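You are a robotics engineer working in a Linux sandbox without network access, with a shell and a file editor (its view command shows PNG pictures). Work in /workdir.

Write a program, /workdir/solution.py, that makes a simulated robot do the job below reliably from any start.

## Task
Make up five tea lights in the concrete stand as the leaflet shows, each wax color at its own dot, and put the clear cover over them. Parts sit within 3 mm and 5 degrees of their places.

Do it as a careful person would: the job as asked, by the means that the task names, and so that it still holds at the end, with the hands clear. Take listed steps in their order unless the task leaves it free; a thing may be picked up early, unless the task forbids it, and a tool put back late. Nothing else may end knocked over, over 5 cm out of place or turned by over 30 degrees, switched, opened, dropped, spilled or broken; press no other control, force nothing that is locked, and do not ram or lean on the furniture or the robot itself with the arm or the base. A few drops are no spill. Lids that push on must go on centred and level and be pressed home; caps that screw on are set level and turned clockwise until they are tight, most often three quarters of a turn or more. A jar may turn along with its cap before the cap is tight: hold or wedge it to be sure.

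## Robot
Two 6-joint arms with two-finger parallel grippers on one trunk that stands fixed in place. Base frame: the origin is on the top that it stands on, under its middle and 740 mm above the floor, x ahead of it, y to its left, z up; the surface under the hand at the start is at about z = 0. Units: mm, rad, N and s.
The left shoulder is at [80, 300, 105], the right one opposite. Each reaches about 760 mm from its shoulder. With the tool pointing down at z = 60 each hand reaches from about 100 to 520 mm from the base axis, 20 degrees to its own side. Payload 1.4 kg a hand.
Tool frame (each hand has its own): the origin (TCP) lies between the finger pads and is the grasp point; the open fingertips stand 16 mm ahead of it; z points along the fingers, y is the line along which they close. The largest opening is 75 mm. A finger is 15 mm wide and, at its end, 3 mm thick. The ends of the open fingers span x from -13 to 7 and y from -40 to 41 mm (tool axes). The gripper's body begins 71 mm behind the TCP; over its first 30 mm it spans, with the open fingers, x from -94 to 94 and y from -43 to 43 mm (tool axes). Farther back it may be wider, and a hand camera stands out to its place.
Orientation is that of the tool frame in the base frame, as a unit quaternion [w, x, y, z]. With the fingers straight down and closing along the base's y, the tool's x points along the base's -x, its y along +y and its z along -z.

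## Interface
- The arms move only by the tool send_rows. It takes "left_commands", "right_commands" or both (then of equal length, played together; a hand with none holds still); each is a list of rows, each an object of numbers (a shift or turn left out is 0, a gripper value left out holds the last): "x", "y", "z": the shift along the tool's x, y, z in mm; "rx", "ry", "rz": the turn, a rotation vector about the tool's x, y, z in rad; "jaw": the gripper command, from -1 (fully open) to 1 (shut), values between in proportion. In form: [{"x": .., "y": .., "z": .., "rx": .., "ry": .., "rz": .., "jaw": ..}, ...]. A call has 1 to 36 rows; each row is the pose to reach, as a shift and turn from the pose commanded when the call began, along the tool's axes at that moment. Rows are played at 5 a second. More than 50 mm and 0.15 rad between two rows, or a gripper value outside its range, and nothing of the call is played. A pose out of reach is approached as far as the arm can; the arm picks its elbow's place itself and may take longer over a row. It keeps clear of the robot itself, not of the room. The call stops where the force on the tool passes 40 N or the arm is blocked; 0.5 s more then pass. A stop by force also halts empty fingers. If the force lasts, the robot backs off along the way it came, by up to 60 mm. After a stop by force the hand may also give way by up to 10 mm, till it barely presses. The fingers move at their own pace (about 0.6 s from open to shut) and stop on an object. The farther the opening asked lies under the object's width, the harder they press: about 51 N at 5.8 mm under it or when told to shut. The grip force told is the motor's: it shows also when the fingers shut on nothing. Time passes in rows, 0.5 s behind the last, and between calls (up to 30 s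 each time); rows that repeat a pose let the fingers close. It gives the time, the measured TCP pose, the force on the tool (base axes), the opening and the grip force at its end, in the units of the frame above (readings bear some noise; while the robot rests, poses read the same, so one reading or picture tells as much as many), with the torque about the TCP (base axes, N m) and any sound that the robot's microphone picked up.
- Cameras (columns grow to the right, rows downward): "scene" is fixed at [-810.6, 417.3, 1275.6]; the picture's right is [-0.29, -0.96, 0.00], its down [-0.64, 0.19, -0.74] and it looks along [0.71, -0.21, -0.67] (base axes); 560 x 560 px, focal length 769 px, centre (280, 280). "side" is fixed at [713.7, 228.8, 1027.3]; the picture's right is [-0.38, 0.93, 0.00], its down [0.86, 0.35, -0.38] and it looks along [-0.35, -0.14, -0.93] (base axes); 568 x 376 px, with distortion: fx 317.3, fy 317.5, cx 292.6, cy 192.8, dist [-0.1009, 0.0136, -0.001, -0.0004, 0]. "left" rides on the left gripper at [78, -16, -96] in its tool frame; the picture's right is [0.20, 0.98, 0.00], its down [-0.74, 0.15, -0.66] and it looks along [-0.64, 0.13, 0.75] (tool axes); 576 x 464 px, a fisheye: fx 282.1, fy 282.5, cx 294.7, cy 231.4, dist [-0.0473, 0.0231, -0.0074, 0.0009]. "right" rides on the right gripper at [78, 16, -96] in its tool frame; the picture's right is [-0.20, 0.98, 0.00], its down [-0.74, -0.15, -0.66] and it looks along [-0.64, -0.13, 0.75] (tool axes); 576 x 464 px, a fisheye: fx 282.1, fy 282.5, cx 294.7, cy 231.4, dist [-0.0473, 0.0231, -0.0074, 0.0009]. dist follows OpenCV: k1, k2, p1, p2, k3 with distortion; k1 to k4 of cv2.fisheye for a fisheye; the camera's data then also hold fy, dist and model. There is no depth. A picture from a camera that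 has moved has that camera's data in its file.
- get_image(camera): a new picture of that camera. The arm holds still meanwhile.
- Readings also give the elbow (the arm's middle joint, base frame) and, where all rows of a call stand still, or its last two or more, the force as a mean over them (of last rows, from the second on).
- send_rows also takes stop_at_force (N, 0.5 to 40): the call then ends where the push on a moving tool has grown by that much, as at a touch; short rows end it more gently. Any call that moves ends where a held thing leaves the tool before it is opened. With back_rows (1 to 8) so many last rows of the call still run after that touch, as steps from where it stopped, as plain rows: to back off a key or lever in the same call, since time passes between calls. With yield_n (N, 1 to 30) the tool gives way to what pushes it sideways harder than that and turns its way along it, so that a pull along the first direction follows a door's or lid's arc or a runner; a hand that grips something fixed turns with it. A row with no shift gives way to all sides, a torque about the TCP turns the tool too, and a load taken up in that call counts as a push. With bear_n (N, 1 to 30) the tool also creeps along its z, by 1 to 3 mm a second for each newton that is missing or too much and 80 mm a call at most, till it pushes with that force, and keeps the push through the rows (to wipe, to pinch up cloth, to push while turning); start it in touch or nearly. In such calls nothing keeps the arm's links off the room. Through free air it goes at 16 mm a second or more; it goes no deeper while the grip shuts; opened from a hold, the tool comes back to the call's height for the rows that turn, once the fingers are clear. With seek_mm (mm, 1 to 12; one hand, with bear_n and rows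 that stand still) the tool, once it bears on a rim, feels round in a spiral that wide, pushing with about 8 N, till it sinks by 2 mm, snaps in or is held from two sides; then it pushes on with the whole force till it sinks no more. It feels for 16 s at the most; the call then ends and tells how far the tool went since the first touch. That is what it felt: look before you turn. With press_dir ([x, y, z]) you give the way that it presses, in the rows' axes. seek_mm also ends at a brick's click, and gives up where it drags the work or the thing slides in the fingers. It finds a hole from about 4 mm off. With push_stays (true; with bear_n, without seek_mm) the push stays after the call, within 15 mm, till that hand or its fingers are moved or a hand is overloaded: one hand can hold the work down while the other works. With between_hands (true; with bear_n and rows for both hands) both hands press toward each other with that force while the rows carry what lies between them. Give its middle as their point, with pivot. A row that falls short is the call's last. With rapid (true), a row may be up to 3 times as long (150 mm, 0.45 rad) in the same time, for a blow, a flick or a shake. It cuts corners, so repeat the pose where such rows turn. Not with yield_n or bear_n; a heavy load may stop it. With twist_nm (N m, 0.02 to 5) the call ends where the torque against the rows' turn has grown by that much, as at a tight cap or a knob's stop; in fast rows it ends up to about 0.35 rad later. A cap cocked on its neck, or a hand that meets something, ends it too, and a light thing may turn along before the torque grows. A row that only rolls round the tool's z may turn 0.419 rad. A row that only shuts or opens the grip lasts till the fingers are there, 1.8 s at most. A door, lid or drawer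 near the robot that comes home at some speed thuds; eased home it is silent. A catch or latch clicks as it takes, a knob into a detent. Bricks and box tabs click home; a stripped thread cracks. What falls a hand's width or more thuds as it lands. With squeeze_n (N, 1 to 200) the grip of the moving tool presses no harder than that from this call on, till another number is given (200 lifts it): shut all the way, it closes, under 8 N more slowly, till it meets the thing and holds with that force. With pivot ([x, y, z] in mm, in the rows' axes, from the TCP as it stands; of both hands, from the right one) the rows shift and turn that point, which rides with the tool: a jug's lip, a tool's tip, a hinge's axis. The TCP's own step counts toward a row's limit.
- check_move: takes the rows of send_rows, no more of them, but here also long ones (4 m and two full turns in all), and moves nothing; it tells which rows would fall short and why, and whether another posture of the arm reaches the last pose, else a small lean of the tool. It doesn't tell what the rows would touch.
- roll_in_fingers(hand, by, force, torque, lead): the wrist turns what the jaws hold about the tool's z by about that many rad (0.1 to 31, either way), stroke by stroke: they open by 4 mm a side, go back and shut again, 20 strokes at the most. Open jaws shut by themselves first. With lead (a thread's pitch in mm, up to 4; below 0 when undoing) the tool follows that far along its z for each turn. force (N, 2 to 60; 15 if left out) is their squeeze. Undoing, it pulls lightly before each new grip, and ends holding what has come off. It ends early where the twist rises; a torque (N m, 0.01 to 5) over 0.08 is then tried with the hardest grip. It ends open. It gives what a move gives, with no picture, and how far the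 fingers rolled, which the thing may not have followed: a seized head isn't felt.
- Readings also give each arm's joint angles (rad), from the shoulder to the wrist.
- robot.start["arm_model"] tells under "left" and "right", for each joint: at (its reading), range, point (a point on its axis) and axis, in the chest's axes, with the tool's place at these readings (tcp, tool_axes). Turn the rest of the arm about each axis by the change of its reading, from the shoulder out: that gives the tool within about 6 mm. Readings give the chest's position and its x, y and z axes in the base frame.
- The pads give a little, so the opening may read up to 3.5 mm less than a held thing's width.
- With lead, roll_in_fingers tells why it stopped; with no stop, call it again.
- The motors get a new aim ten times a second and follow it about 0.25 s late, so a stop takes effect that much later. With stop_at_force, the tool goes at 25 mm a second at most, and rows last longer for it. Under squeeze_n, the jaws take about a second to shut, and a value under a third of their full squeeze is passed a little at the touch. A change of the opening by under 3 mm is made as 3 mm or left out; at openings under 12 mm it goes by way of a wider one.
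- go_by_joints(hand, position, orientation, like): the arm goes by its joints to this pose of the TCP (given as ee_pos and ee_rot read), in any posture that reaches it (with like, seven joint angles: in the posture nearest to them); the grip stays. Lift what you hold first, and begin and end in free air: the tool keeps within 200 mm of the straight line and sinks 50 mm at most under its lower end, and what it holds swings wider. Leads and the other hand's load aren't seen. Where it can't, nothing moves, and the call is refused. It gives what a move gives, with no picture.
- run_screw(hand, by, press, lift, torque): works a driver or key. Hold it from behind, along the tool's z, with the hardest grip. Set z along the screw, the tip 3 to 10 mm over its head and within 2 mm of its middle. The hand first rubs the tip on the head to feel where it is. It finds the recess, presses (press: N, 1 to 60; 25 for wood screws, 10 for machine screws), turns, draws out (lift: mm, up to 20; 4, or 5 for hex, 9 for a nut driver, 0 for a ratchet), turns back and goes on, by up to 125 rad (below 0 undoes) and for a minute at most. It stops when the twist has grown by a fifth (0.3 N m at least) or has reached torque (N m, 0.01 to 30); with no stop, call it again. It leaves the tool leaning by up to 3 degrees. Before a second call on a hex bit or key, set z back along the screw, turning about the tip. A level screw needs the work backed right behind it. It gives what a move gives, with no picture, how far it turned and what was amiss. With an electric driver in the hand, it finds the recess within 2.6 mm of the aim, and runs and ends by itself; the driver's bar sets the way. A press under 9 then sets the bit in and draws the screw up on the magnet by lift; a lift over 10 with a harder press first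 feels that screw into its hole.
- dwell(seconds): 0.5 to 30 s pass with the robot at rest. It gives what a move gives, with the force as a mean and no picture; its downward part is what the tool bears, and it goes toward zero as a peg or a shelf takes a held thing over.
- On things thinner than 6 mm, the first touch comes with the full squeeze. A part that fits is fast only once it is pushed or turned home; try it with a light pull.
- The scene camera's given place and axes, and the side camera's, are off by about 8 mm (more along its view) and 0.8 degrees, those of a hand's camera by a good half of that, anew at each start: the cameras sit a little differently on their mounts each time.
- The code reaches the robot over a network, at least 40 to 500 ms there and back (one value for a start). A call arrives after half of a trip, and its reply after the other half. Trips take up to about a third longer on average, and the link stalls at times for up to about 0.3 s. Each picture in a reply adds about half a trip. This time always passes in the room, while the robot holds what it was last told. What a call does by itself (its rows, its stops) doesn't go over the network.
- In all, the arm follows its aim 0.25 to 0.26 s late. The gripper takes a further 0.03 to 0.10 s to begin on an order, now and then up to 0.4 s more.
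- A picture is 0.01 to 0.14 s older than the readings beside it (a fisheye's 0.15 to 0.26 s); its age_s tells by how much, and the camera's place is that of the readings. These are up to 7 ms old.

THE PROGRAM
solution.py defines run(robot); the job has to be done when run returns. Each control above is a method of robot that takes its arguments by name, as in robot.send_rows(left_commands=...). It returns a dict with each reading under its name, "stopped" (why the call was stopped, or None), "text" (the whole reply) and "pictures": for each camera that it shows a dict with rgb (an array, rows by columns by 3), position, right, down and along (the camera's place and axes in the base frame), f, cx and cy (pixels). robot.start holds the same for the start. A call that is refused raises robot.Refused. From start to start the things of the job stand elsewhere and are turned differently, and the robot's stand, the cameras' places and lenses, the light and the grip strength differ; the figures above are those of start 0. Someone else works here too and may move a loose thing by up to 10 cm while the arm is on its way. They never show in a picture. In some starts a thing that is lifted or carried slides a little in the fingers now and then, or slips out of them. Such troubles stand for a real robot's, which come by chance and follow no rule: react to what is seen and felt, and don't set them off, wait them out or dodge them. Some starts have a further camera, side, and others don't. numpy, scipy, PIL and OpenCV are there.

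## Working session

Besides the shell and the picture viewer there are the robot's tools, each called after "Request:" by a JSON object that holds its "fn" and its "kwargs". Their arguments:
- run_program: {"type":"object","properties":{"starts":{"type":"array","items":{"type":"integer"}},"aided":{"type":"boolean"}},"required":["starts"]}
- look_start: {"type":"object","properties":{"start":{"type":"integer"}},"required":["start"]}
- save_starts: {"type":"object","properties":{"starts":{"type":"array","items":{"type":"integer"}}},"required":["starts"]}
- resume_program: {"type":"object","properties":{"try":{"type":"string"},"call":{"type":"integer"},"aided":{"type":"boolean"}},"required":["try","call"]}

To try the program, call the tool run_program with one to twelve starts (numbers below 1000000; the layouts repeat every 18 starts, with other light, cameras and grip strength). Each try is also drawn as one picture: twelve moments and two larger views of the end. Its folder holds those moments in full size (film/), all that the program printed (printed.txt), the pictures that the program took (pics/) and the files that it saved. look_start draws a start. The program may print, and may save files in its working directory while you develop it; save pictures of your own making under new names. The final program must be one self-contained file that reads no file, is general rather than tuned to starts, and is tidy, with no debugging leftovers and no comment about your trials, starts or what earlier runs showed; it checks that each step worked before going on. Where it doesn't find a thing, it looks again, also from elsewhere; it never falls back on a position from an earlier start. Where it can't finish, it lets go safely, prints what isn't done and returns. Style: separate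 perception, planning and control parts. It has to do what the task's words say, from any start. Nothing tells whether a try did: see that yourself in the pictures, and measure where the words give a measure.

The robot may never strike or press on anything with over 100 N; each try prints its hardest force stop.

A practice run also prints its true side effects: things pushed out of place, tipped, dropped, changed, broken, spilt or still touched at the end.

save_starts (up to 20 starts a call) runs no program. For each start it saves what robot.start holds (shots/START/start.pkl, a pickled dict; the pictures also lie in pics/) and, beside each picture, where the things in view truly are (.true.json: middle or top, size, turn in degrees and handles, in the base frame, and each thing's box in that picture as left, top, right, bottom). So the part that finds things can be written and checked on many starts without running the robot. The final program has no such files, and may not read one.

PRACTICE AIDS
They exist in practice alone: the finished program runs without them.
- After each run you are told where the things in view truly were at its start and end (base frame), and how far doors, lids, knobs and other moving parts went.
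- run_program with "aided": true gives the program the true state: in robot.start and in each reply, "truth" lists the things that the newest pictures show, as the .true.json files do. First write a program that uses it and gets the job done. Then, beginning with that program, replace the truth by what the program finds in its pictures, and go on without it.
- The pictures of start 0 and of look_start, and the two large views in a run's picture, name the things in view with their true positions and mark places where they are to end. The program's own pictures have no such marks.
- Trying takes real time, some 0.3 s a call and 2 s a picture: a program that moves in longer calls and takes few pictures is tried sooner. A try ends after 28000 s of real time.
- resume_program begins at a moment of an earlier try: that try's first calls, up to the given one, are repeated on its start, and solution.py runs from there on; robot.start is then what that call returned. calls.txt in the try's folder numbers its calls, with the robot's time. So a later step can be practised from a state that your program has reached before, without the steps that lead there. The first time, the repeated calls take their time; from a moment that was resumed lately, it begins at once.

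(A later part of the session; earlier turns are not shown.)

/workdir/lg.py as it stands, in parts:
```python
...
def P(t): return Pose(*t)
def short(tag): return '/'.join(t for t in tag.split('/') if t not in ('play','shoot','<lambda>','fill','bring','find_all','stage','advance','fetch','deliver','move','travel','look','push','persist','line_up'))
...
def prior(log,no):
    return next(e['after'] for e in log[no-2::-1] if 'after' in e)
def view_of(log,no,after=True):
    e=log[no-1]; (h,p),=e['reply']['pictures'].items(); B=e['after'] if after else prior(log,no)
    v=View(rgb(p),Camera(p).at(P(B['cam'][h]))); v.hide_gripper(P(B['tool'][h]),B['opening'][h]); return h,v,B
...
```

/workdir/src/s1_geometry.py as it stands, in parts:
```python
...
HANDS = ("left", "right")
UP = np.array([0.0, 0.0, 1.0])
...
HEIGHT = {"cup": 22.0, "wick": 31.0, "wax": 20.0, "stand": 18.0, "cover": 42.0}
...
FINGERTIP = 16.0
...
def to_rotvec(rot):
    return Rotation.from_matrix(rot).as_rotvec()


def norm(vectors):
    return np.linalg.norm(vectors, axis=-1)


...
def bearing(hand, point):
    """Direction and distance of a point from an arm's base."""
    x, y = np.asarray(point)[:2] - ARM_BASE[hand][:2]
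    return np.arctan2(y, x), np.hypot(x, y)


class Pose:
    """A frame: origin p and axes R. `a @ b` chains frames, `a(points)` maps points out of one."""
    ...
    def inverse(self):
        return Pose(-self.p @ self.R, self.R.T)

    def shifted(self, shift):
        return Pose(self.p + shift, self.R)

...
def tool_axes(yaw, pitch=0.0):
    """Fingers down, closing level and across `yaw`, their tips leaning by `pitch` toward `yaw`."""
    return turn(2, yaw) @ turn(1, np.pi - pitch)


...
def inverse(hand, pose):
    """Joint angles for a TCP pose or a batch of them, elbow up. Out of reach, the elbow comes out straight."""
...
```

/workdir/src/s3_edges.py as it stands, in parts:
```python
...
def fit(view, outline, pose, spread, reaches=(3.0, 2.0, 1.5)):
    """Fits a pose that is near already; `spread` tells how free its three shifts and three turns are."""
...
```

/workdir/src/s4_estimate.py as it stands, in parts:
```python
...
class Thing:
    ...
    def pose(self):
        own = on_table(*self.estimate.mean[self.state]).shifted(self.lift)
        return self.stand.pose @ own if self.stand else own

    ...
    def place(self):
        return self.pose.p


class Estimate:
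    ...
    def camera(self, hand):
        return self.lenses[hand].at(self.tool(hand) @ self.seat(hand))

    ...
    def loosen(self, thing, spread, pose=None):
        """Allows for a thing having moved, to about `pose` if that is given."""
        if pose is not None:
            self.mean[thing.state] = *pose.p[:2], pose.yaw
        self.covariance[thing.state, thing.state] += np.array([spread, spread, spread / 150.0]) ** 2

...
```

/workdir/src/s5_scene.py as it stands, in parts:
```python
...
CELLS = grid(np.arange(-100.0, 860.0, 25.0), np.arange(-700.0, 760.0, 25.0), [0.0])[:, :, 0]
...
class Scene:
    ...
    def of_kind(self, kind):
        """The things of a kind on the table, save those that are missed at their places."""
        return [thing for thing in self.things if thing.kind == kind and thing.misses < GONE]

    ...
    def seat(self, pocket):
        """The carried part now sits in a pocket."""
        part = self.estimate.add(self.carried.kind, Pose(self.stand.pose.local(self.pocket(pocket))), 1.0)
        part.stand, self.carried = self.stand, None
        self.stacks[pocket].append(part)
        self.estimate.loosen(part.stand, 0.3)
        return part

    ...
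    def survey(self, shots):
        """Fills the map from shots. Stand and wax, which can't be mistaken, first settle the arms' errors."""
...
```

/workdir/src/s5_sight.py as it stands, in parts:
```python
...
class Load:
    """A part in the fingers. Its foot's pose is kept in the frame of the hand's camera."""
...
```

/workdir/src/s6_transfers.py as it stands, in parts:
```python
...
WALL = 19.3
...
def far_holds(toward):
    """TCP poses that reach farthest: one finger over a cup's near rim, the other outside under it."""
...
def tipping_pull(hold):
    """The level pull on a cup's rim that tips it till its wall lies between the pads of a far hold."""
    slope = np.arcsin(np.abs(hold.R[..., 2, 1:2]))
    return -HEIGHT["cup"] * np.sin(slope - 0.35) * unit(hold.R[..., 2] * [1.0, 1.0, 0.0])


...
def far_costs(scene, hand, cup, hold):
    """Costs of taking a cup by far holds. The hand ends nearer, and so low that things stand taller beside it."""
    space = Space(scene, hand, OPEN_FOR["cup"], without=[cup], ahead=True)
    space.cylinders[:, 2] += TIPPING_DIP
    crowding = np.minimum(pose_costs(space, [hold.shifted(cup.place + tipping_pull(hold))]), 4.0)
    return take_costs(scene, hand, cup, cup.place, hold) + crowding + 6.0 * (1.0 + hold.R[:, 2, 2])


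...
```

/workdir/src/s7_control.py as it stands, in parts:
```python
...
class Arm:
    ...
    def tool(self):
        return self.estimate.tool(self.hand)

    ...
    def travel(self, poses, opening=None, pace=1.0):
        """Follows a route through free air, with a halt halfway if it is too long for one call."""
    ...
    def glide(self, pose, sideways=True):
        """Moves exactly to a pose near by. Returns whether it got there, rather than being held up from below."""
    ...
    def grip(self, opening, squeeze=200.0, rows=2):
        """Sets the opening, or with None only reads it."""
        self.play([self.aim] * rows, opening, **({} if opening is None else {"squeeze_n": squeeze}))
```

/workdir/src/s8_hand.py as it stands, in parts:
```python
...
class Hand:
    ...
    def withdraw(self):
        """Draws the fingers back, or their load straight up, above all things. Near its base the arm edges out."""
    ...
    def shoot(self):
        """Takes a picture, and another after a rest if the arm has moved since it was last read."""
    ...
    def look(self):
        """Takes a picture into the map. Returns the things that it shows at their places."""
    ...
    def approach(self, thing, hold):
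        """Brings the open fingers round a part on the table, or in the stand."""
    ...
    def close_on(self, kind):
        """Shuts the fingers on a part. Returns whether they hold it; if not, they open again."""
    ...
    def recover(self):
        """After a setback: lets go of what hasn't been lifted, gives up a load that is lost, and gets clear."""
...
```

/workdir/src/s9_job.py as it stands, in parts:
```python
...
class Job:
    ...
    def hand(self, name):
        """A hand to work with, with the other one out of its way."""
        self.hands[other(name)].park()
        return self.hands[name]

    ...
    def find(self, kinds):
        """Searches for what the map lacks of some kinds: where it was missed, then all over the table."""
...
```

View /workdir/tmp/m.png

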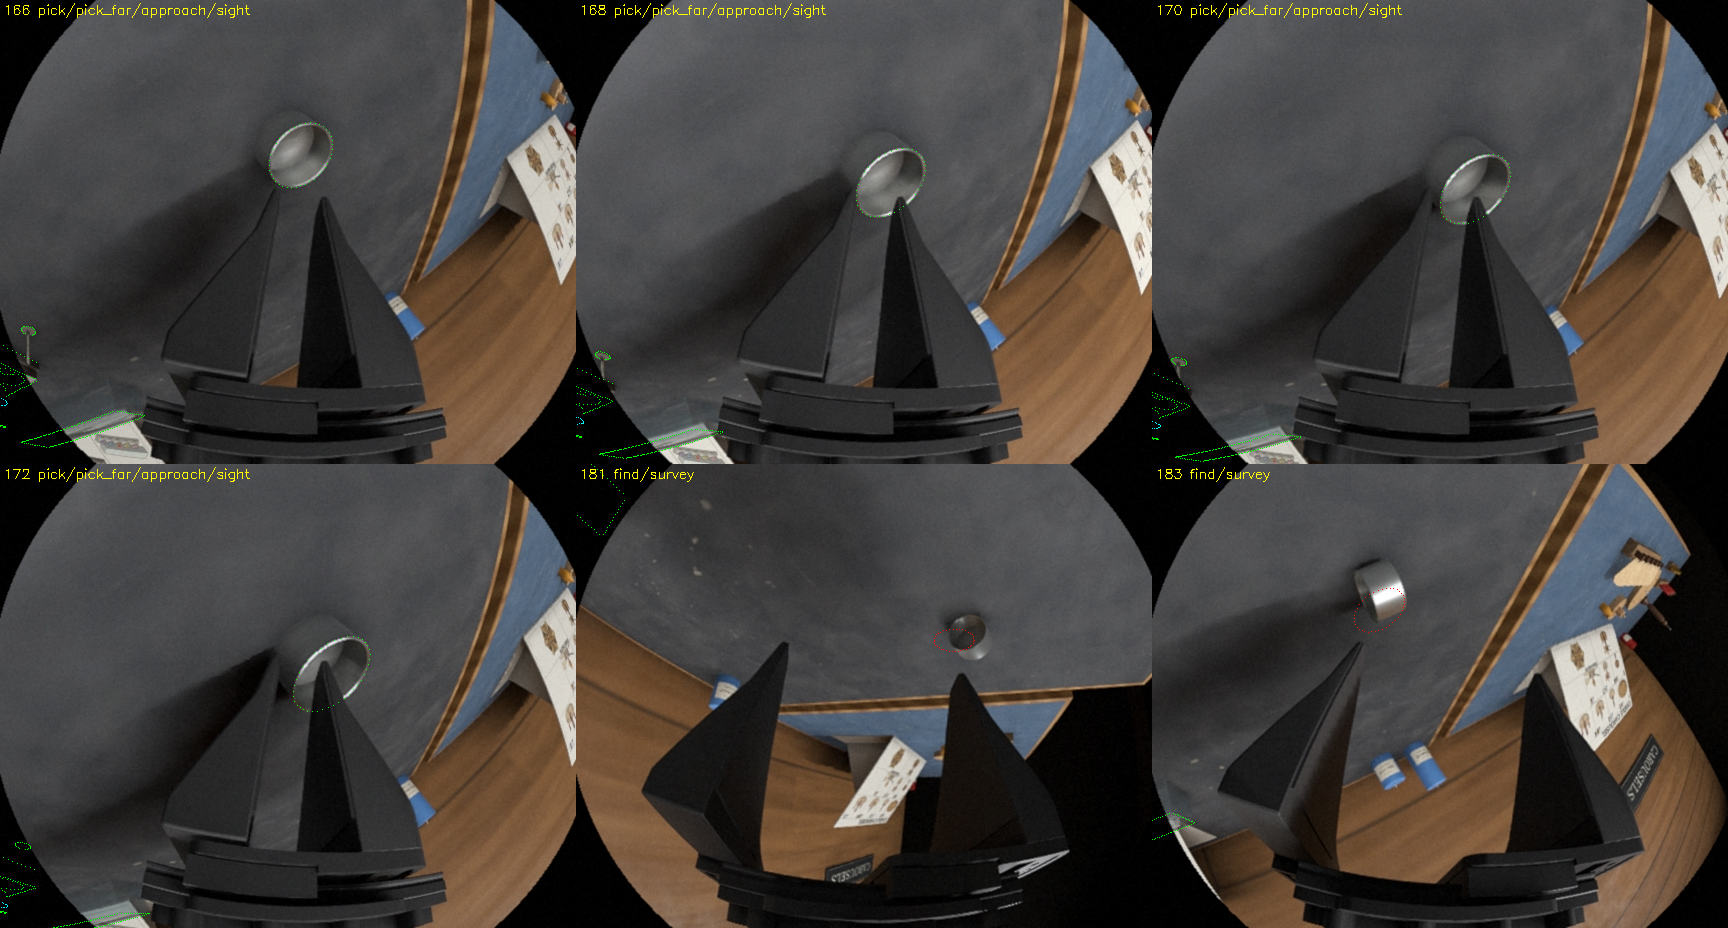

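```bash
cd /workdir && ls -t exp | head -30; cat build.py; cat exp/inj.py | head -60
```

```text
near.py
dip.py
inj.py
e10.py
e9.py
dev.py
e5.py
e4.py
rec.py
e3.py
e2.py
mini.py
e1.py
"""build.py [extra files] : concatenates src modules (and experiment files) into solution.py"""
import sys, glob, re
args = sys.argv[1:]
out = 'solution.py'
if args and args[0] == '-o': out = args[1]; args = args[2:]
if args and args[0] == '--only': files = args[1:]
else: files = sorted(glob.glob('src/s*.py')) + args
parts = []
for f in files:
    text = ''.join(l for l in open(f) if not (l.rstrip().endswith('# dev') and (l.startswith('from s') or not args)))
    parts.append(text.strip('\n') + '\n')
open(out, 'w').write('\n\n'.join(parts))
print(out, sum(p.count('\n') for p in parts), 'lines')
import random
_put_in, _put_cover, _pocket, _sits = Hand.put_in, Hand.put_cover, Scene.pocket, Hand.sits_well
INJ = dict(off=np.zeros(3), done=set(), n=Counter())
def pocket(self, k): return _pocket(self, k) + INJ['off']
def put_in(self, k, yaw):
    kind = self.load.kind; rng = random.Random(int(self.robot.start['left_ee_pos'][0] * 10) + k * 7 + len(kind))
    keep = dict(RELEASE_HEIGHT)
    if (kind, k) not in INJ['done']:
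        INJ['done'].add((kind, k)); INJ['n'][kind] += 1; n = INJ['n'][kind]; a = rng.randrange(8) * np.pi / 4
        size = {'cup': 2.2 if n in (1, 3, 5) else 0, 'wick': 3.5 if n == 2 else 0, 'wax': 2.5 if n in (4, 5) else 0}[kind]
        if kind == 'wax' and n == 5: RELEASE_HEIGHT['wax'] = 32.
        INJ['off'] = size * heading(facing(self.carrying(Pose(R=turn(2, yaw)))) + a)
        if size: print('INJ', kind, k, size, round(np.degrees(a)))
    try: _put_in(self, k, yaw)
    finally: INJ['off'] = np.zeros(3); RELEASE_HEIGHT.update(keep)
def put_cover(self, yaw):
    seen = self.load.seen; INJ['n']['cover'] += 1; n = INJ['n']['cover']
    if n == 1:
        a = int(self.robot.start['left_ee_pos'][0] * 10) % 4
        self.load.seen = seen @ Pose(5.5 * heading(a * np.pi / 2)); print('INJ cover', a)
    try: _put_cover(self, yaw)
    finally:
        if self.load: self.load.seen = seen
def sits_well(self, part, k):
    if part.kind != 'cover': return _sits(self, part, k)
    start = self.arm.tool; ok = _sits(self, part, k); print('cover verdict', ok)
    for shift in COVER_VIEWS + [(0., -75., 25.), (0., 75., 25.)]:
        with suppress(Setback):
            self.go(start.shifted(turn(2, facing(start)) @ shift), FULL_OPENING); self.arm.glide(self.arm.tool); self.shoot()
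    mid = self.scene.middle(k); at = lambda z: Pose(mid + z * UP - start.R @ [-1., 0., FINGERTIP], start.R)
    with suppress(Setback):
        self.go(at(80.), 30.); self.arm.glide(at(66.)); self.look(); got = self.arm.glide(at(45.), sideways=False)
        print('probe', got, self.arm.tool([-1., 0., FINGERTIP])[2].round(1), self.arm.reply[self.name + '_wrist_force']); self.shoot(); self.arm.travel([at(75.)])
    return INJ['n']['cover'] > 1
Scene.pocket, Hand.put_in, Hand.put_cover, Hand.sits_well = pocket, put_in, put_cover, sits_well
```

```bash
cd /workdir && cat > exp/far.py <<'E'
import random
def far_run(self):
    scene = self.scene; self.find(list(HEIGHT)); rng = random.Random(int(self.robot_start[0] * 10))
    def reach(c): return min(bearing(h, c.place)[1] for h in HANDS)
    cups = [c for c in scene.of_kind('cup') if 520 < reach(c) < 715]
    cups.sort(key=lambda c: abs(reach(c) - 650))
    variants = [(30, 9), (30, 4.5), (30, 1), (40, 9), (40, 6), (40, 3), (48, 9), (48, 6)]
    n = 0
    for cup in cups:
        home = cup.place.copy(); name = min(HANDS, key=lambda h: bearing(h, cup.place)[1]); out = []
        while n < 24:
            if n % 8 == 0: rng.shuffle(variants)
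            pitch, dip = variants[n % 8]; n += 1
            far = far_holds(bearing(name, cup.place)[0]); costs = far_costs(scene, name, cup, far)
            costs = costs + 20 * np.maximum(pitch - 0.5 - np.degrees(np.arccos(-far.R[:, 2, 2])), 0)
            if costs.min() > 500: break
            hold = far[costs.argmin()]; hand = self.hand(name); arm = hand.arm
            try:
                hand.approach(cup, hold); place = cup.place.copy()
                start, pull = hold.shifted(cup.place), tipping_pull(hold); T0 = arm.tool
                scene.estimate.loosen(cup, 6.0)
                arm.travel([start.shifted(share * pull - dip * UP) for share in (0.0, 1.0)], pace=0.04); T1 = arm.tool
                ok = hand.close_on('cup'); T2 = arm.tool; op = arm.opening
                res = f'{np.degrees(np.arccos(-hold.R[2, 2])):.0f}/{dip} z{T1.p[2]:.0f} {T2.p[2] - T1.p[2]:+.0f} o{op:.1f}'
                if ok:
                    arm.travel([T2.shifted(30 * UP)]); arm.grip(None)
                    foot = [-2.0, np.sign(hold.R[2, 1]) * WALL, FINGERTIP - 7.0 + HEIGHT["cup"]]
                    load = Load('cup', scene.estimate.camera(name).pose.inverse() @ arm.tool @ Pose(foot, tool_axes(0.0)))
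                    f = load.fit(hand.shoot().view, scene.estimate.seat(name), 6.0, 4.0); H = scene.estimate.seat(name) @ f.pose
                    res += f' d{FINGERTIP + HEIGHT["cup"] - H.p[2]:.0f} x{H.p[0]:.0f} t{np.degrees(np.arccos(min(1, -H.R[2, 2]))):.0f} s{f.support:.1f}'
                    back = T2.shifted(np.clip(home - place, -5, 5) + 2 * UP)
                    arm.travel([back.shifted(8 * UP)]); arm.glide(back); arm.grip(17.0)
                    arm.travel([arm.tool.shifted(-12 * arm.tool.R[:, 2] + 4 * UP)], pace=0.1)
                else: res += ' MISS'
                hand.withdraw(); scene.estimate.loosen(cup, 8.0); cup.misses = 0
                print(f'r{reach(cup):.0f}', res)
                if cup not in hand.look() | hand.look():
                    self.survey((norm(CELLS - cup.place) < 60.0) * 1.0, 2)
                    if cup not in scene.of_kind('cup'): print('lost'); break
            except Setback as e:
                print(e); hand.recover(); self.survey((norm(CELLS - cup.place) < 60.0) * 1.0, 2)
                if cup not in scene.of_kind('cup'): print('lost'); break
_init0 = Job.__init__
def _init1(self, robot): _init0(self, robot); self.robot_start = robot.start['left_ee_pos']
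Job.__init__, Job.run = _init1, far_run
E
python3 build.py exp/far.py exp/dev.py; python3 - <<'E'
import pickle,numpy as np
L=pickle.load(open('/workdir/layouts.pkl','rb'))
for n in range(18):
    print(n,sorted(round(min(np.hypot(x-60,y-300),np.hypot(x-60,y+300))) for k,c,x,y,yaw in L[n]['things'] if k=='cup')[-3:],end='; ')
E
```

```text
solution.py 2648 lines
0 [612, 647, 758]; 1 [596, 612, 716]; 2 [430, 587, 626]; 3 [295, 407, 472]; 4 [605, 630, 697]; 5 [455, 492, 582]; 6 [598, 640, 723]; 7 [491, 499, 696]; 8 [569, 623, 692]; 9 [343, 518, 616]; 10 [467, 573, 607]; 11 [602, 728, 759]; 12 [374, 382, 488]; 13 [232, 323, 496]; 14 [519, 577, 620]; 15 [508, 600, 646]; 16 [274, 276, 331]; 17 [604, 623, 643]; 
```

Request:
{"fn": "run_program", "kwargs": {"starts": [108,114,195,125], "aided": true}}

```text
start 108: the program ran to its end; ended at 1108 s after 538 calls; force stops 0; side effects: none; picture: runs/036_start108/film.png
truly, at the start (base frame, mm): concrete tea light stand middle [416.0, -29.0, 9.0], turned -176.0 degrees; tea light cup middle [484.0, 194.0, 11.0], turned 19.0 degrees; tea light cup middle [533.0, 105.0, 11.0], turned 51.0 degrees; tea light cup middle [781.0, -65.0, 11.0], turned 97.0 degrees; tea light cup middle [633.0, 84.0, 11.0], turned 179.0 degrees; tea light cup middle [679.0, -112.0, 11.0], turned 9.0 degrees; tea light wick middle [657.0, -168.0, 16.0], turned 82.0 degrees; tea light wick middle [561.0, 50.0, 16.0], turned -109.0 degrees; tea light wick middle [446.0, -216.0, 16.0], turned 177.0 degrees; tea light wick middle [297.0, 192.0, 16.0], turned -134.0 degrees; tea light wick middle [252.0, 81.0, 16.0], turned 179.0 degrees; pink wax blank middle [393.0, 169.0, 10.0], turned 161.0 degrees; yellow wax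 blank middle [18.0, -115.0, 10.0], turned -44.0 degrees; green wax blank middle [349.0, 57.0, 10.0], turned -177.0 degrees; blue wax blank middle [437.0, 92.0, 10.0], turned 167.0 degrees; purple wax blank middle [183.0, 36.0, 10.0], turned 155.0 degrees
truly, at the end (base frame, mm): concrete tea light stand middle [416.0, -29.0, 9.0], turned -176.0 degrees; tea light cup middle [484.0, 194.0, 11.0], turned 19.0 degrees; tea light cup middle [533.0, 105.0, 11.0], turned 51.0 degrees; tea light cup middle [781.0, -65.0, 11.0], turned 97.0 degrees; tea light cup middle [633.0, 84.0, 11.0], turned 179.0 degrees; tea light cup middle [671.0, -119.0, 11.0], turned -132.0 degrees; tea light wick middle [657.0, -168.0, 16.0], turned 82.0 degrees; tea light wick middle [561.0, 50.0, 16.0], turned -109.0 degrees; tea light wick middle [297.0, 192.0, 16.0], turned -134.0 degrees; pink wax blank middle [393.0, 169.0, 10.0], turned 161.0 degrees; yellow wax blank middle [18.0, -115.0, 10.0], turned -44.0 degrees; green wax blank middle [349.0, 57.0, 10.0], turned -177.0 degrees; blue wax blank middle [437.0, 92.0, 10.0], turned 167.0 degrees; purple wax blank middle [183.0, 36.0, 10.0], turned 155.0 degrees; clear dust cover middle [339.0, -129.0, 21.0], turned -178.0 degrees; leaflet middle [335.0, -360.0, 133.0], turned -178.0 degrees
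#68 r647 30/9 z19 -0 o4.4 d12 x-9 t8 s0.5
#88 r646 30/1 z19 +3 o3.2 d11 x-5 t4 s0.7
#108 r648 40/6 z20 -2 o3.9 d12 x-7 t6 s0.5
#128 r642 48/9 z19 -2 o3.1 d11 x-2 t10 s0.9
#150 r644 40/3 z20 +5 o2.7 d9 x-1 t8 s0.9
#170 r647 30/4.5 z19 +0 o4.5 d12 x-6 t4 s0.4
#190 r646 48/6 z19 -3 o3.9 d12 x-6 t4 s0.9
#210 r640 40/9 z20 -1 o3.6 d12 x-3 t10 s0.9
#230 r644 30/4.5 z20 -0 o3.9 d6 x-6 t13 s0.3
#250 r647 40/9 z20 -2 o3.6 d12 x-5 t5 s0.9
#272 r644 30/9 z19 -1 o4.5 d6 x-7 t13 s0.5
#294 r646 48/6 z19 -3 o3.6 d12 x-5 t4 s0.9
#314 r638 40/3 z20 -1 o3.6 d12 x-3 t1 s0.5
#332 r640 40/6 z20 -1 o3.9 d12 x-3 t9 s0.8
#350 r642 30/1 z20 +3 o3.2 d10 x-4 t5 s0.8
#372 r648 48/9 z19 +1 o2.2 d9 x-0 t9 s0.8
#392 r646 30/1 z20 +4 o3.2 d12 x-3 t8 s0.9
#414 r650 32/9 z20 +0 o3.8 d12 x-5 t6 s0.7
#436 r650 40/6 z20 -0 o4.0 d11 x-6 t3 s0.8
#458 r644 48/9 z19 -3 o3.6 d11 x-4 t7 s0.9
#476 r643 40/9 z20 -1 o3.5 d12 x-1 t15 s0.9
#494 r643 30/4.5 z20 +0 o4.5 d13 x-8 t7 s0.4
#518 r643 40/3 z20 +1 o3.4 d10 x-4 t4 s0.8
#536 r645 48/6 z20 -3 o3.6 d11 x-5 t2 s0.5
#538 [538 calls 803s cpu 56s 329MB vm]

start 114: the program ran to its end; ended at 1126 s after 563 calls; force stops 0; side effects: none; picture: runs/036_start114/film.png
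truly, at the start (base frame, mm): concrete tea light stand middle [410.0, -30.0, 9.0], turned 173.0 degrees; tea light cup middle [741.0, -58.0, 11.0], turned -179.0 degrees; tea light cup middle [633.0, 130.0, 11.0], turned 65.0 degrees; tea light cup middle [690.0, -187.0, 11.0], turned -142.0 degrees; tea light cup middle [476.0, 129.0, 11.0], turned -100.0 degrees; tea light cup middle [554.0, 120.0, 11.0], turned 160.0 degrees; tea light wick middle [380.0, 154.0, 16.0], turned -35.0 degrees; tea light wick middle [524.0, -113.0, 16.0], turned -154.0 degrees; tea light wick middle [261.0, -177.0, 16.0], turned -126.0 degrees; tea light wick middle [167.0, -46.0, 16.0], turned 47.0 degrees; tea light wick middle [271.0, -132.0, 16.0], turned 95.0 degrees; pink wax blank middle [239.0, -7.0, 10.0], turned -64.0 degrees; yellow wax blank middle [200.0, -147.0, 10.0], turned 173.0 degrees; green wax blank middle [112.0, -68.0, 10.0], turned -132.0 degrees; blue wax blank middle [299.0, 111.0, 10.0], turned -158.0 degrees; purple wax blank middle [372.0, 75.0, 10.0], turned -33.0 degrees
truly, at the end (base frame, mm): concrete tea light stand middle [410.0, -30.0, 9.0], turned 173.0 degrees; tea light cup middle [741.0, -58.0, 11.0], turned -179.0 degrees; tea light cup middle [633.0, 130.0, 11.0], turned 65.0 degrees; tea light cup middle [690.0, -183.0, 11.0], turned -22.0 degrees; tea light cup middle [476.0, 129.0, 11.0], turned -100.0 degrees; tea light cup middle [554.0, 120.0, 11.0], turned 160.0 degrees; tea light wick middle [380.0, 154.0, 16.0], turned -35.0 degrees; tea light wick middle [524.0, -113.0, 16.0], turned -154.0 degrees; tea light wick middle [261.0, -177.0, 16.0], turned -126.0 degrees; tea light wick middle [167.0, -46.0, 16.0], turned 47.0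 degrees; tea light wick middle [271.0, -132.0, 16.0], turned 95.0 degrees; pink wax blank middle [239.0, -7.0, 10.0], turned -64.0 degrees; yellow wax blank middle [200.0, -147.0, 10.0], turned 173.0 degrees; green wax blank middle [112.0, -68.0, 10.0], turned -132.0 degrees; blue wax blank middle [299.0, 111.0, 10.0], turned -158.0 degrees; purple wax blank middle [372.0, 75.0, 10.0], turned -33.0 degrees
#66 r639 40/9 z19 -2 o4.1 d4 x-3 t5 s0.4
#88 r637 42/6 z19 -1 o4.4 d7 x-10 t0 s0.9
#108 r634 30/9 z20 -2 o5.4 d5 x3 t9 s0.5
#130 r638 48/9 z19 -3 o3.4 d5 x-0 t7 s0.3
#150 r635 38/3 z20 +5 o2.1 d7 x3 t8 s0.5
#173 r644 30/1 z21 +4 o3.2 d11 x-0 t12 s0.8
#196 r643 40/6 z21 +7 o2.3 d8 x-2 t5 s0.8
#219 r647 32/4.5 z20 +6 o2.7 d9 x-2 t10 s0.9
#241 r651 32/1 z20 +0 o3.9 d11 x-5 t7 s0.9
#264 r645 48/6 z19 -2 o4.1 d10 x-5 t8 s0.8
#284 r634 40/6 z20 -2 o3.7 d-1 x-7 t11 s0.5
#302 r637 40/9 z20 +0 o2.9 d9 x2 t6 s0.4
#322 r641 30/4.5 z21 +1 o3.6 d12 x-3 t11 s0.9
#349 r642 40/3 z21 -0 o3.9 d10 x-4 t6 s0.8
#369 r636 30/9 z20 -1 o4.7 d-2 x1 t9 s0.8
#389 r639 48/9 z19 -4 o4.1 d1 x-3 t4 s0.5
#407 r634 30/9 z20 +3 o2.9 d10 x-2 t11 s0.9
#427 r646 48/9 z19 -4 o4.0 d5 x-4 t9 s0.4
#447 r636 40/3 z21 -1 o4.6 d2 x-3 t1 s0.3
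#467 r635 40/9 z20 -2 o3.9 d0 x-2 t1 s0.4
#487 r638 42/6 z20 +1 o2.8 d9 x-2 t3 s0.8
#512 r641 30/1 z21 +5 o3.2 d10 x-4 t6 s0.8
#538 r641 40/6 z21 -2 o3.6 d10 x-4 t9 s0.9
#561 r636 30/4.5 z20 -0 o4.5 d11 x-8 t3 s0.5
#563 [563 calls 824s cpu 51s 338MB vm]

start 195: the program ran to its end; ended at 1101 s after 534 calls; force stops 0; side effects: none; picture: runs/036_start195/film.png
truly, at the start (base frame, mm): concrete tea light stand middle [388.0, 209.0, 9.0], turned -137.0 degrees; tea light cup middle [658.0, 351.0, 11.0], turned -97.0 degrees; tea light cup middle [333.0, 389.0, 11.0], turned -151.0 degrees; tea light cup middle [421.0, 363.0, 11.0], turned -97.0 degrees; tea light cup middle [664.0, 530.0, 11.0], turned 65.0 degrees; tea light cup middle [567.0, 324.0, 11.0], turned -7.0 degrees; tea light wick middle [316.0, 500.0, 16.0], turned 80.0 degrees; tea light wick middle [220.0, 136.0, 16.0], turned 160.0 degrees; tea light wick middle [503.0, 338.0, 16.0], turned -52.0 degrees; tea light wick middle [176.0, -56.0, 16.0], turned -42.0 degrees; tea light wick middle [336.0, -12.0, 16.0], turned 56.0 degrees; pink wax blank middle [240.0, -26.0, 10.0], turned 9.0 degrees; yellow wax blank middle [241.0, 239.0, 10.0], turned 114.0 degrees; green wax blank middle [290.0, 53.0, 10.0], turned -110.0 degrees; blue wax blank middle [294.0, 324.0, 10.0], turned -96.0 degrees; purple wax blank middle [136.0, 156.0, 10.0], turned -10.0 degrees
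truly, at the end (base frame, mm): concrete tea light stand middle [388.0, 209.0, 9.0], turned -137.0 degrees; tea light cup middle [658.0, 351.0, 11.0], turned -97.0 degrees; tea light cup middle [333.0, 389.0, 11.0], turned -151.0 degrees; tea light cup middle [421.0, 363.0, 11.0], turned -97.0 degrees; tea light cup middle [660.0, 531.0, 11.0], turned 173.0 degrees; tea light cup middle [567.0, 324.0, 11.0], turned -7.0 degrees; tea light wick middle [316.0, 500.0, 16.0], turned 80.0 degrees; tea light wick middle [220.0, 136.0, 16.0], turned 160.0 degrees; tea light wick middle [176.0, -56.0, 16.0], turned -42.0 degrees; tea light wick middle [336.0, -12.0, 16.0], turned 56.0 degrees; pink wax blank middle [240.0, -26.0, 10.0], turned 9.0 degrees; yellow wax blank middle [241.0, 239.0, 10.0], turned 114.0 degrees; green wax blank middle [290.0, 53.0, 10.0], turned -110.0 degrees; blue wax blank middle [294.0, 324.0, 10.0], turned -96.0 degrees; purple wax blank middle [136.0, 156.0, 10.0], turned -10.0 degrees; clear dust cover middle [508.0, 124.0, 21.0], turned -136.0 degrees
#66 r640 40/6 z20 -2 o4.5 d12 x-6 t4 s0.8
#88 r635 48/9 z19 -3 o3.6 d4 x2 t4 s0.3
#110 r634 48/6 z19 -3 o4.2 d11 x-7 t2 s0.8
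#130 r632 40/3 z20 -1 o4.4 d11 x-6 t2 s0.8
#148 r632 30/9 z20 -1 o4.1 d12 x-6 t4 s0.4
#170 r637 30/4.5 z20 +3 o3.2 d11 x-0 t11 s0.9
#192 r644 40/9 z20 -1 o3.7 d11 x-5 t4 s0.8
#214 r638 30/1 z20 +7 o4.3 d12 x-5 t5 s0.7
#236 r645 30/1 z20 +4 o3.3 d12 x-3 t8 s0.8
#254 r643 48/6 z19 -3 o3.5 d11 x-2 t12 s0.9
#272 r634 30/9 z20 +4 o2.8 d9 x-1 t10 s0.9
#294 r644 40/3 z20 +1 o3.1 d10 x-0 t10 s0.9
#316 r638 40/9 z20 -1 o3.6 d11 x-2 t11 s0.9
#334 r639 30/4.5 z21 -0 o3.9 d10 x-7 t11 s0.4
#352 r641 40/6 z20 -1 o4.3 d12 x-3 t9 s0.8
#372 r636 48/9 z19 -2 o3.9 d11 x-6 t4 s0.9
#394 r633 40/9 z19 -3 o4.2 d4 x-11 t19 s0.4
#416 r634 48/6 z20 -3 o3.7 d11 x-7 t2 s0.7
#438 r635 40/3 z20 +1 o3.9 d11 x-3 t8 s0.8
#456 r636 30/4.5 z20 +1 o3.9 d12 x-5 t5 s0.8
#476 r639 48/9 z19 -3 o3.5 d11 x-2 t11 s0.7
#494 r635 30/9 z20 +0 o4.1 d12 x-5 t5 s0.8
#512 r643 30/1 z21 +2 o4.3 d12 x-5 t6 s0.8
#532 r643 40/6 z20 -2 o3.9 d3 x-4 t10 s0.4
#534 [534 calls 809s cpu 38s 601MB vm]

start 125: the program ran to its end; ended at 1299 s after 604 calls; force stops 0; side effects: none; picture: runs/036_start125/film.png
truly, at the start (base frame, mm): concrete tea light stand middle [367.0, 229.0, 9.0], turned -143.0 degrees; tea light cup middle [351.0, 375.0, 11.0], turned -55.0 degrees; tea light cup middle [507.0, 495.0, 11.0], turned -55.0 degrees; tea light cup middle [678.0, 225.0, 11.0], turned 153.0 degrees; tea light cup middle [665.0, 517.0, 11.0], turned -26.0 degrees; tea light cup middle [652.0, 422.0, 11.0], turned 5.0 degrees; tea light wick middle [170.0, 78.0, 16.0], turned -146.0 degrees; tea light wick middle [545.0, 358.0, 16.0], turned -28.0 degrees; tea light wick middle [215.0, 220.0, 16.0], turned 167.0 degrees; tea light wick middle [13.0, 153.0, 16.0], turned -139.0 degrees; tea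 light wick middle [44.0, -62.0, 16.0], turned 168.0 degrees; pink wax blank middle [159.0, 14.0, 10.0], turned 87.0 degrees; yellow wax blank middle [336.0, 58.0, 10.0], turned 120.0 degrees; green wax blank middle [174.0, 149.0, 10.0], turned -177.0 degrees; blue wax blank middle [204.0, 286.0, 10.0], turned -31.0 degrees; purple wax blank middle [220.0, -41.0, 10.0], turned 26.0 degrees
truly, at the end (base frame, mm): concrete tea light stand middle [367.0, 229.0, 9.0], turned -143.0 degrees; tea light cup middle [351.0, 375.0, 11.0], turned -55.0 degrees; tea light cup middle [507.0, 495.0, 11.0], turned -55.0 degrees; tea light cup middle [678.0, 225.0, 11.0], turned 153.0 degrees; tea light cup middle [663.0, 513.0, 11.0], turned -173.0 degrees; tea light cup middle [652.0, 422.0, 11.0], turned 5.0 degrees; tea light wick middle [170.0, 78.0, 16.0], turned -146.0 degrees; tea light wick middle [545.0, 358.0, 16.0], turned -28.0 degrees; tea light wick middle [215.0, 220.0, 16.0], turned 167.0 degrees; tea light wick middle [13.0, 153.0, 16.0], turned -139.0 degrees; tea light wick middle [44.0, -62.0, 16.0], turned 168.0 degrees; pink wax blank middle [159.0, 14.0, 10.0], turned 87.0 degrees; yellow wax blank middle [336.0, 58.0, 10.0], turned 120.0 degrees; green wax blank middle [174.0, 149.0, 10.0], turned -177.0 degrees; blue wax blank middle [204.0, 286.0, 10.0], turned -31.0 degrees; purple wax blank middle [220.0, -41.0, 10.0], turned 26.0 degrees
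#11 swinging
#69 r638 40/6 z20 -3 o3.9 d8 x1 t3 s0.5
#89 r635 48/9 z20 -4 o4.9 d-5 x-3 t6 s0.9
#109 r631 48/6 z20 -2 o3.4 d7 x-7 t6 s0.8
#129 r629 40/3 z21 -0 o3.9 d9 x-6 t5 s0.8
#149 r629 30/9 z21 -2 o4.9 d3 x-12 t18 s0.6
#171 r633 30/4.5 z21 -0 o3.9 d11 x-6 t7 s0.9
#198 r637 40/9 z20 +7 o1.8 d6 x1 t12 s0.8
#221 r645 30/1 z21 +1 o4.2 d10 x-6 t2 s0.8
#245 r641 30/1 z21 +3 o2.9 d10 x0 t11 s1.0
#252 swinging
#270 r640 48/6 z20 -4 o4.4 d-5 x-3 t5 s0.9
#297 r630 30/9 z20 +2 o3.4 d12 x-4 t5 s1.0
#324 r639 40/3 z21 +0 o2.9 d9 x0 t11 s0.5
#346 r636 40/9 z20 -2 o3.9 d6 x-9 t2 s0.5
#367 r635 30/4.5 z20 +3 o3.6 d9 x-4 t5 s0.9
#389 r636 40/6 z20 -1 o3.9 d10 x-8 t1 s0.8
#411 r634 48/9 z20 -1 o2.9 d7 x-3 t9 s0.8
#435 r635 40/9 z20 +6 o1.8 d6 x1 t13 s0.8
#455 r645 48/6 z20 -3 o3.6 d-5 x-1 t6 s0.8
#481 r633 40/3 z21 +0 o3.6 d11 x-4 t9 s0.7
#505 r635 30/4.5 z21 +1 o3.9 d11 x-6 t1 s0.9
#527 r642 48/9 z20 -3 o3.9 d-3 x-0 t6 s0.7
#555 r631 30/9 z20 -1 o4.7 d5 x-10 t20 s0.5
#581 r638 30/1 z21 +1 o3.9 d11 x-4 t7 s0.9
#602 r639 40/6 z21 -1 o3.4 d9 x-4 t12 s0.7
#604 [604 calls 931s cpu 41s 329MB vm]
```

```bash
cd /workdir; grep -n "def at_height" -A4 src/s1_geometry.py; cat > tmp/ff.py <<'E'
import sys,glob
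sys.path.insert(0,'/workdir')
from lg import *
out=[]
for d in sorted(glob.glob('/workdir/runs/036_start*')):
    s,log=load(d)
    for e in log:
        if e['name']=='get_image' and e['tag']=='far_run/shoot':
            h,v,B=view_of(log,e['no']); tool=P(B['tool'][h]); seat=tool.inverse()@v.camera.pose
            sg=np.sign(tool.R[2,1]); res=[]
            for x,dd,reach,depth in ((-2,7,6.,4.),(-4,10.5,6.,4.),(-4,10.5,6.,2.),(-4,10.5,4.,1.5)):
                ld=Load('cup',seat.inverse()@Pose([x,sg*WALL,FINGERTIP-dd+22],tool_axes(0.)))
                f=ld.fit(v,seat,reach,depth); H=seat@f.pose
                res.append((f.support,FINGERTIP+22-H.p[2],H.p[0],np.degrees(np.arccos(min(1,-H.R[2,2])))))
            out.append((d[-3:],e['no'],res))
R=np.array([o[2] for o in out])
for k in range(R.shape[1]):
    print(k,'support',np.percentile(R[:,k,0],[5,25,50]).round(2),'d',np.percentile(R[:,k,1],[0,5,50,95,100]).round(0),'x',np.percentile(R[:,k,2],[0,5,50,95,100]).round(0),'t',np.percentile(R[:,k,3],[50,95,100]).round(0))
print([(o[0],o[1]) for o in out if o[2][2][0]<0.55])
E
python3 tmp/ff.py
```

```text
91:def at_height(point, z):
92-    return np.array([point[0], point[1], z], float)
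93-
94-
95-def bearing(hand, point):
0 support [0.36 0.52 0.78] d [-5. -0. 10. 12. 13.] x [-12.  -9.  -4.   1.   3.] t [ 6. 13. 20.]
1 support [0.6  0.78 0.83] d [ 6.  8. 11. 14. 15.] x [-10.  -7.  -4.   0.   2.] t [ 7. 13. 20.]
2 support [0.62 0.78 0.83] d [ 6.  8. 11. 14. 15.] x [-11.  -8.  -4.   0.   1.] t [ 7. 13. 19.]
3 support [0.48 0.77 0.83] d [ 7.  9. 11. 13. 14.] x [-10.  -6.  -4.  -0.   3.] t [ 7. 14. 20.]
[('108', 225), ('114', 125), ('114', 145), ('114', 297), ('125', 64)]
```

```bash
cd /workdir && sed -e "s#runs/036_start\*#runs/03[1-5]_start*#; s#e\['tag'\]=='far_run/shoot'#e['tag'].endswith('pick_far/shoot')#" tmp/ff.py > tmp/ff2.py && python3 tmp/ff2.py; python3 - <<'E'
import sys,glob
sys.path.insert(0,'/workdir')
from lg import *
for d in sorted(glob.glob('/workdir/runs/03[3-5]_start*')):
    L=[l for l in open(d+'/printed.txt') if 'cup has slid' in l]
    if not L: continue
    s,log=load(d); o=[]
    for l in L:
        no=int(l.split()[0][1:]); pk=next(e for e in log[no::-1] if 'take_up' in e['tag']); o.append((no,'far' if 'pick_far' in pk['tag'] else 'norm',short(log[no-1]['tag'])))
    print(d[-7:],o)
E
```

```text
0 support [0.36 0.58 0.71] d [-6. -5.  8. 12. 13.] x [-9. -7. -2.  3.  6.] t [ 8. 12. 14.]
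1 support [0.72 0.81 0.87] d [ 6.  8. 11. 15. 16.] x [-9. -9. -4. -1.  2.] t [ 8. 15. 16.]
2 support [0.72 0.8  0.87] d [ 7.  8. 11. 15. 16.] x [-9. -8. -4. -0.  2.] t [ 8. 14. 16.]
3 support [0.37 0.79 0.87] d [ 7.  8. 12. 14. 15.] x [-8. -7. -4. -0.  2.] t [ 9. 14. 16.]
[]
tart163 [(86, 'norm', 'dropped_into/grip'), (199, 'norm', 'dropped_into/grip')]
tart169 [(135, 'norm', 'dropped_into/grip')]
tart173 [(162, 'norm', 'dropped_into/grip')]
tart175 [(139, 'norm', 'dropped_into/grip')]
tart176 [(81, 'norm', 'dropped_into/grip')]
tart177 [(147, 'norm', 'dropped_into/grip'), (207, 'norm', 'dropped_into/grip')]
tart179 [(179, 'norm', 'dropped_into/grip')]
tart181 [(261, 'norm', 'dropped_into/grip')]
tart184 [(85, 'norm', 'dropped_into/grip')]
tart191 [(63, 'norm', 'dropped_into/grip')]
tart182 [(146, 'norm', 'dropped_into/grip')]
tart185 [(60, 'norm', 'dropped_into/grip'), (97, 'norm', 'dropped_into/grip')]
tart186 [(74, 'norm', 'dropped_into/grip')]
tart190 [(60, 'norm', 'dropped_into/grip'), (92, 'norm', 'dropped_into/grip'), (129, 'norm', 'dropped_into/grip'), (198, 'norm', 'dropped_into/grip')]
tart192 [(146, 'norm', 'dropped_into/grip')]
tart195 [(104, 'norm', 'dropped_into/grip'), (152, 'norm', 'dropped_into/grip')]
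```

```bash
cd /workdir && python3 - <<'E'
import sys,glob
sys.path.insert(0,'/workdir')
from lg import *
for d in sorted(glob.glob('/workdir/runs/03[3-5]_start*')):
    L=[l for l in open(d+'/printed.txt') if 'cup has slid' in l]
    if not L: continue
    s,log=load(d)
    for l in L:
        no=int(l.split()[0][1:]); e=log[no-2]; h=list(e['reply']['pictures'])[0]
        A=prior(log,e['no']); B=e['after']; a,b=P(A['load'][1]),P(B['load'][1]); seat=P(B['tool'][h]).inverse()@P(B['cam'][h])
        foot=P(B['cam'][h])@a; ha,hb=seat@a,seat@b
        print(d[-3:],no,'foot z',foot.p[2].round(0),'shift',(hb.p-ha.p).round(1),'turn',np.degrees(to_rotvec(hb.R@ha.R.T)).round(0),'p',np.degrees(np.arccos(-P(B['tool'][h]).R[2,2])).round(0), 'F',log[no-3]['reply'].get(h+'_wrist_force'))
E
```

```text
163 86 foot z 13.0 shift [ 1.9 -0.4  0.4] turn [0. 8. 0.] p 12.0 F [0.6, 1.6, 0.5]
163 199 foot z 46.0 shift [1.7 0.1 0.3] turn [-0.  5. -0.] p 3.0 F [0.2, 1.1, 0.8]
169 135 foot z 14.0 shift [ 2.1 -0.   0.4] turn [-0.  7. -0.] p 3.0 F [-2.5, 0.8, -0.2]
173 162 foot z 43.0 shift [ 1.6 -0.2  0.6] turn [0. 3. 0.] p 3.0 F [2.0, 1.0, 0.5]
175 139 foot z 45.0 shift [ 2.1 -0.3 -1.2] turn [0. 1. 0.] p 3.0 F [-1.3, -0.4, 3.0]
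176 81 foot z 46.0 shift [ 2.3 -0.3  0.6] turn [0. 5. 0.] p 2.0 F [-0.5, 0.1, 0.6]
177 147 foot z 12.0 shift [ 2.   0.  -1.4] turn [ 0.  2. -0.] p 3.0 F [-0.6, 0.4, -0.9]
177 207 foot z 13.0 shift [ 1.7 -0.5  0.1] turn [0. 4. 0.] p 2.0 F [0.6, -0.2, 0.2]
179 179 foot z 23.0 shift [ 0.2 -0.  -2. ] turn [ 0. -2.  0.] p 1.0 F [-0.4, 0.4, 0.1]
181 261 foot z 12.0 shift [1.6 0.2 0.6] turn [-0.  4. -0.] p 3.0 F [-1.3, -0.1, -0.6]
184 85 foot z 45.0 shift [ 2.4 -0.2  0.8] turn [0. 5. 0.] p 3.0 F [0.4, 0.2, 0.9]
191 63 foot z 23.0 shift [ 1.6 -0.7  0.2] turn [0. 6. 0.] p 3.0 F [-0.1, -0.4, -1.2]
182 146 foot z 25.0 shift [ 2.1  0.2 -1.4] turn [-0.  2. -0.] p 3.0 F [-0.6, 0.6, 1.1]
185 60 foot z 46.0 shift [ 2.  -0.1  0.7] turn [0. 4. 0.] p 2.0 F [0.2, 1.7, 0.3]
185 97 foot z 23.0 shift [ 1.7  0.  -1.5] turn [0. 1. 0.] p 3.0 F [3.2, -2.0, -0.9]
186 74 foot z 14.0 shift [-2.  -0.4  0.1] turn [ 0. -5. -0.] p 27.0 F [1.7, -1.0, 0.0]
190 60 foot z 45.0 shift [ 1.6  0.2 -1.5] turn [-0.  1. -0.] p 3.0 F [0.4, 0.3, 0.5]
190 92 foot z 45.0 shift [ 1.9  0.1 -1.5] turn [ 0.  2. -0.] p 2.0 F [-0.2, -0.5, 0.4]
190 129 foot z 12.0 shift [ 1.9  0.1 -1.4] turn [0. 2. 0.] p 3.0 F [-0.7, 0.4, -0.9]
190 198 foot z 46.0 shift [-1.6 -0.8 -0.3] turn [ 0. -3.  0.] p 28.0 F [-0.3, 0.6, 0.8]
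192 146 foot z 45.0 shift [ 1.9 -0.2 -1.5] turn [0. 2. 0.] p 3.0 F [0.5, 0.3, 0.4]
195 104 foot z 43.0 shift [2.9 0.5 0.7] turn [ 0.  7. -0.] p 3.0 F [2.2, -0.1, 0.7]
195 152 foot z 11.0 shift [ 1.7  0.1 -1.5] turn [ 0.  1. -0.] p 3.0 F [1.8, -0.9, 0.2]
```

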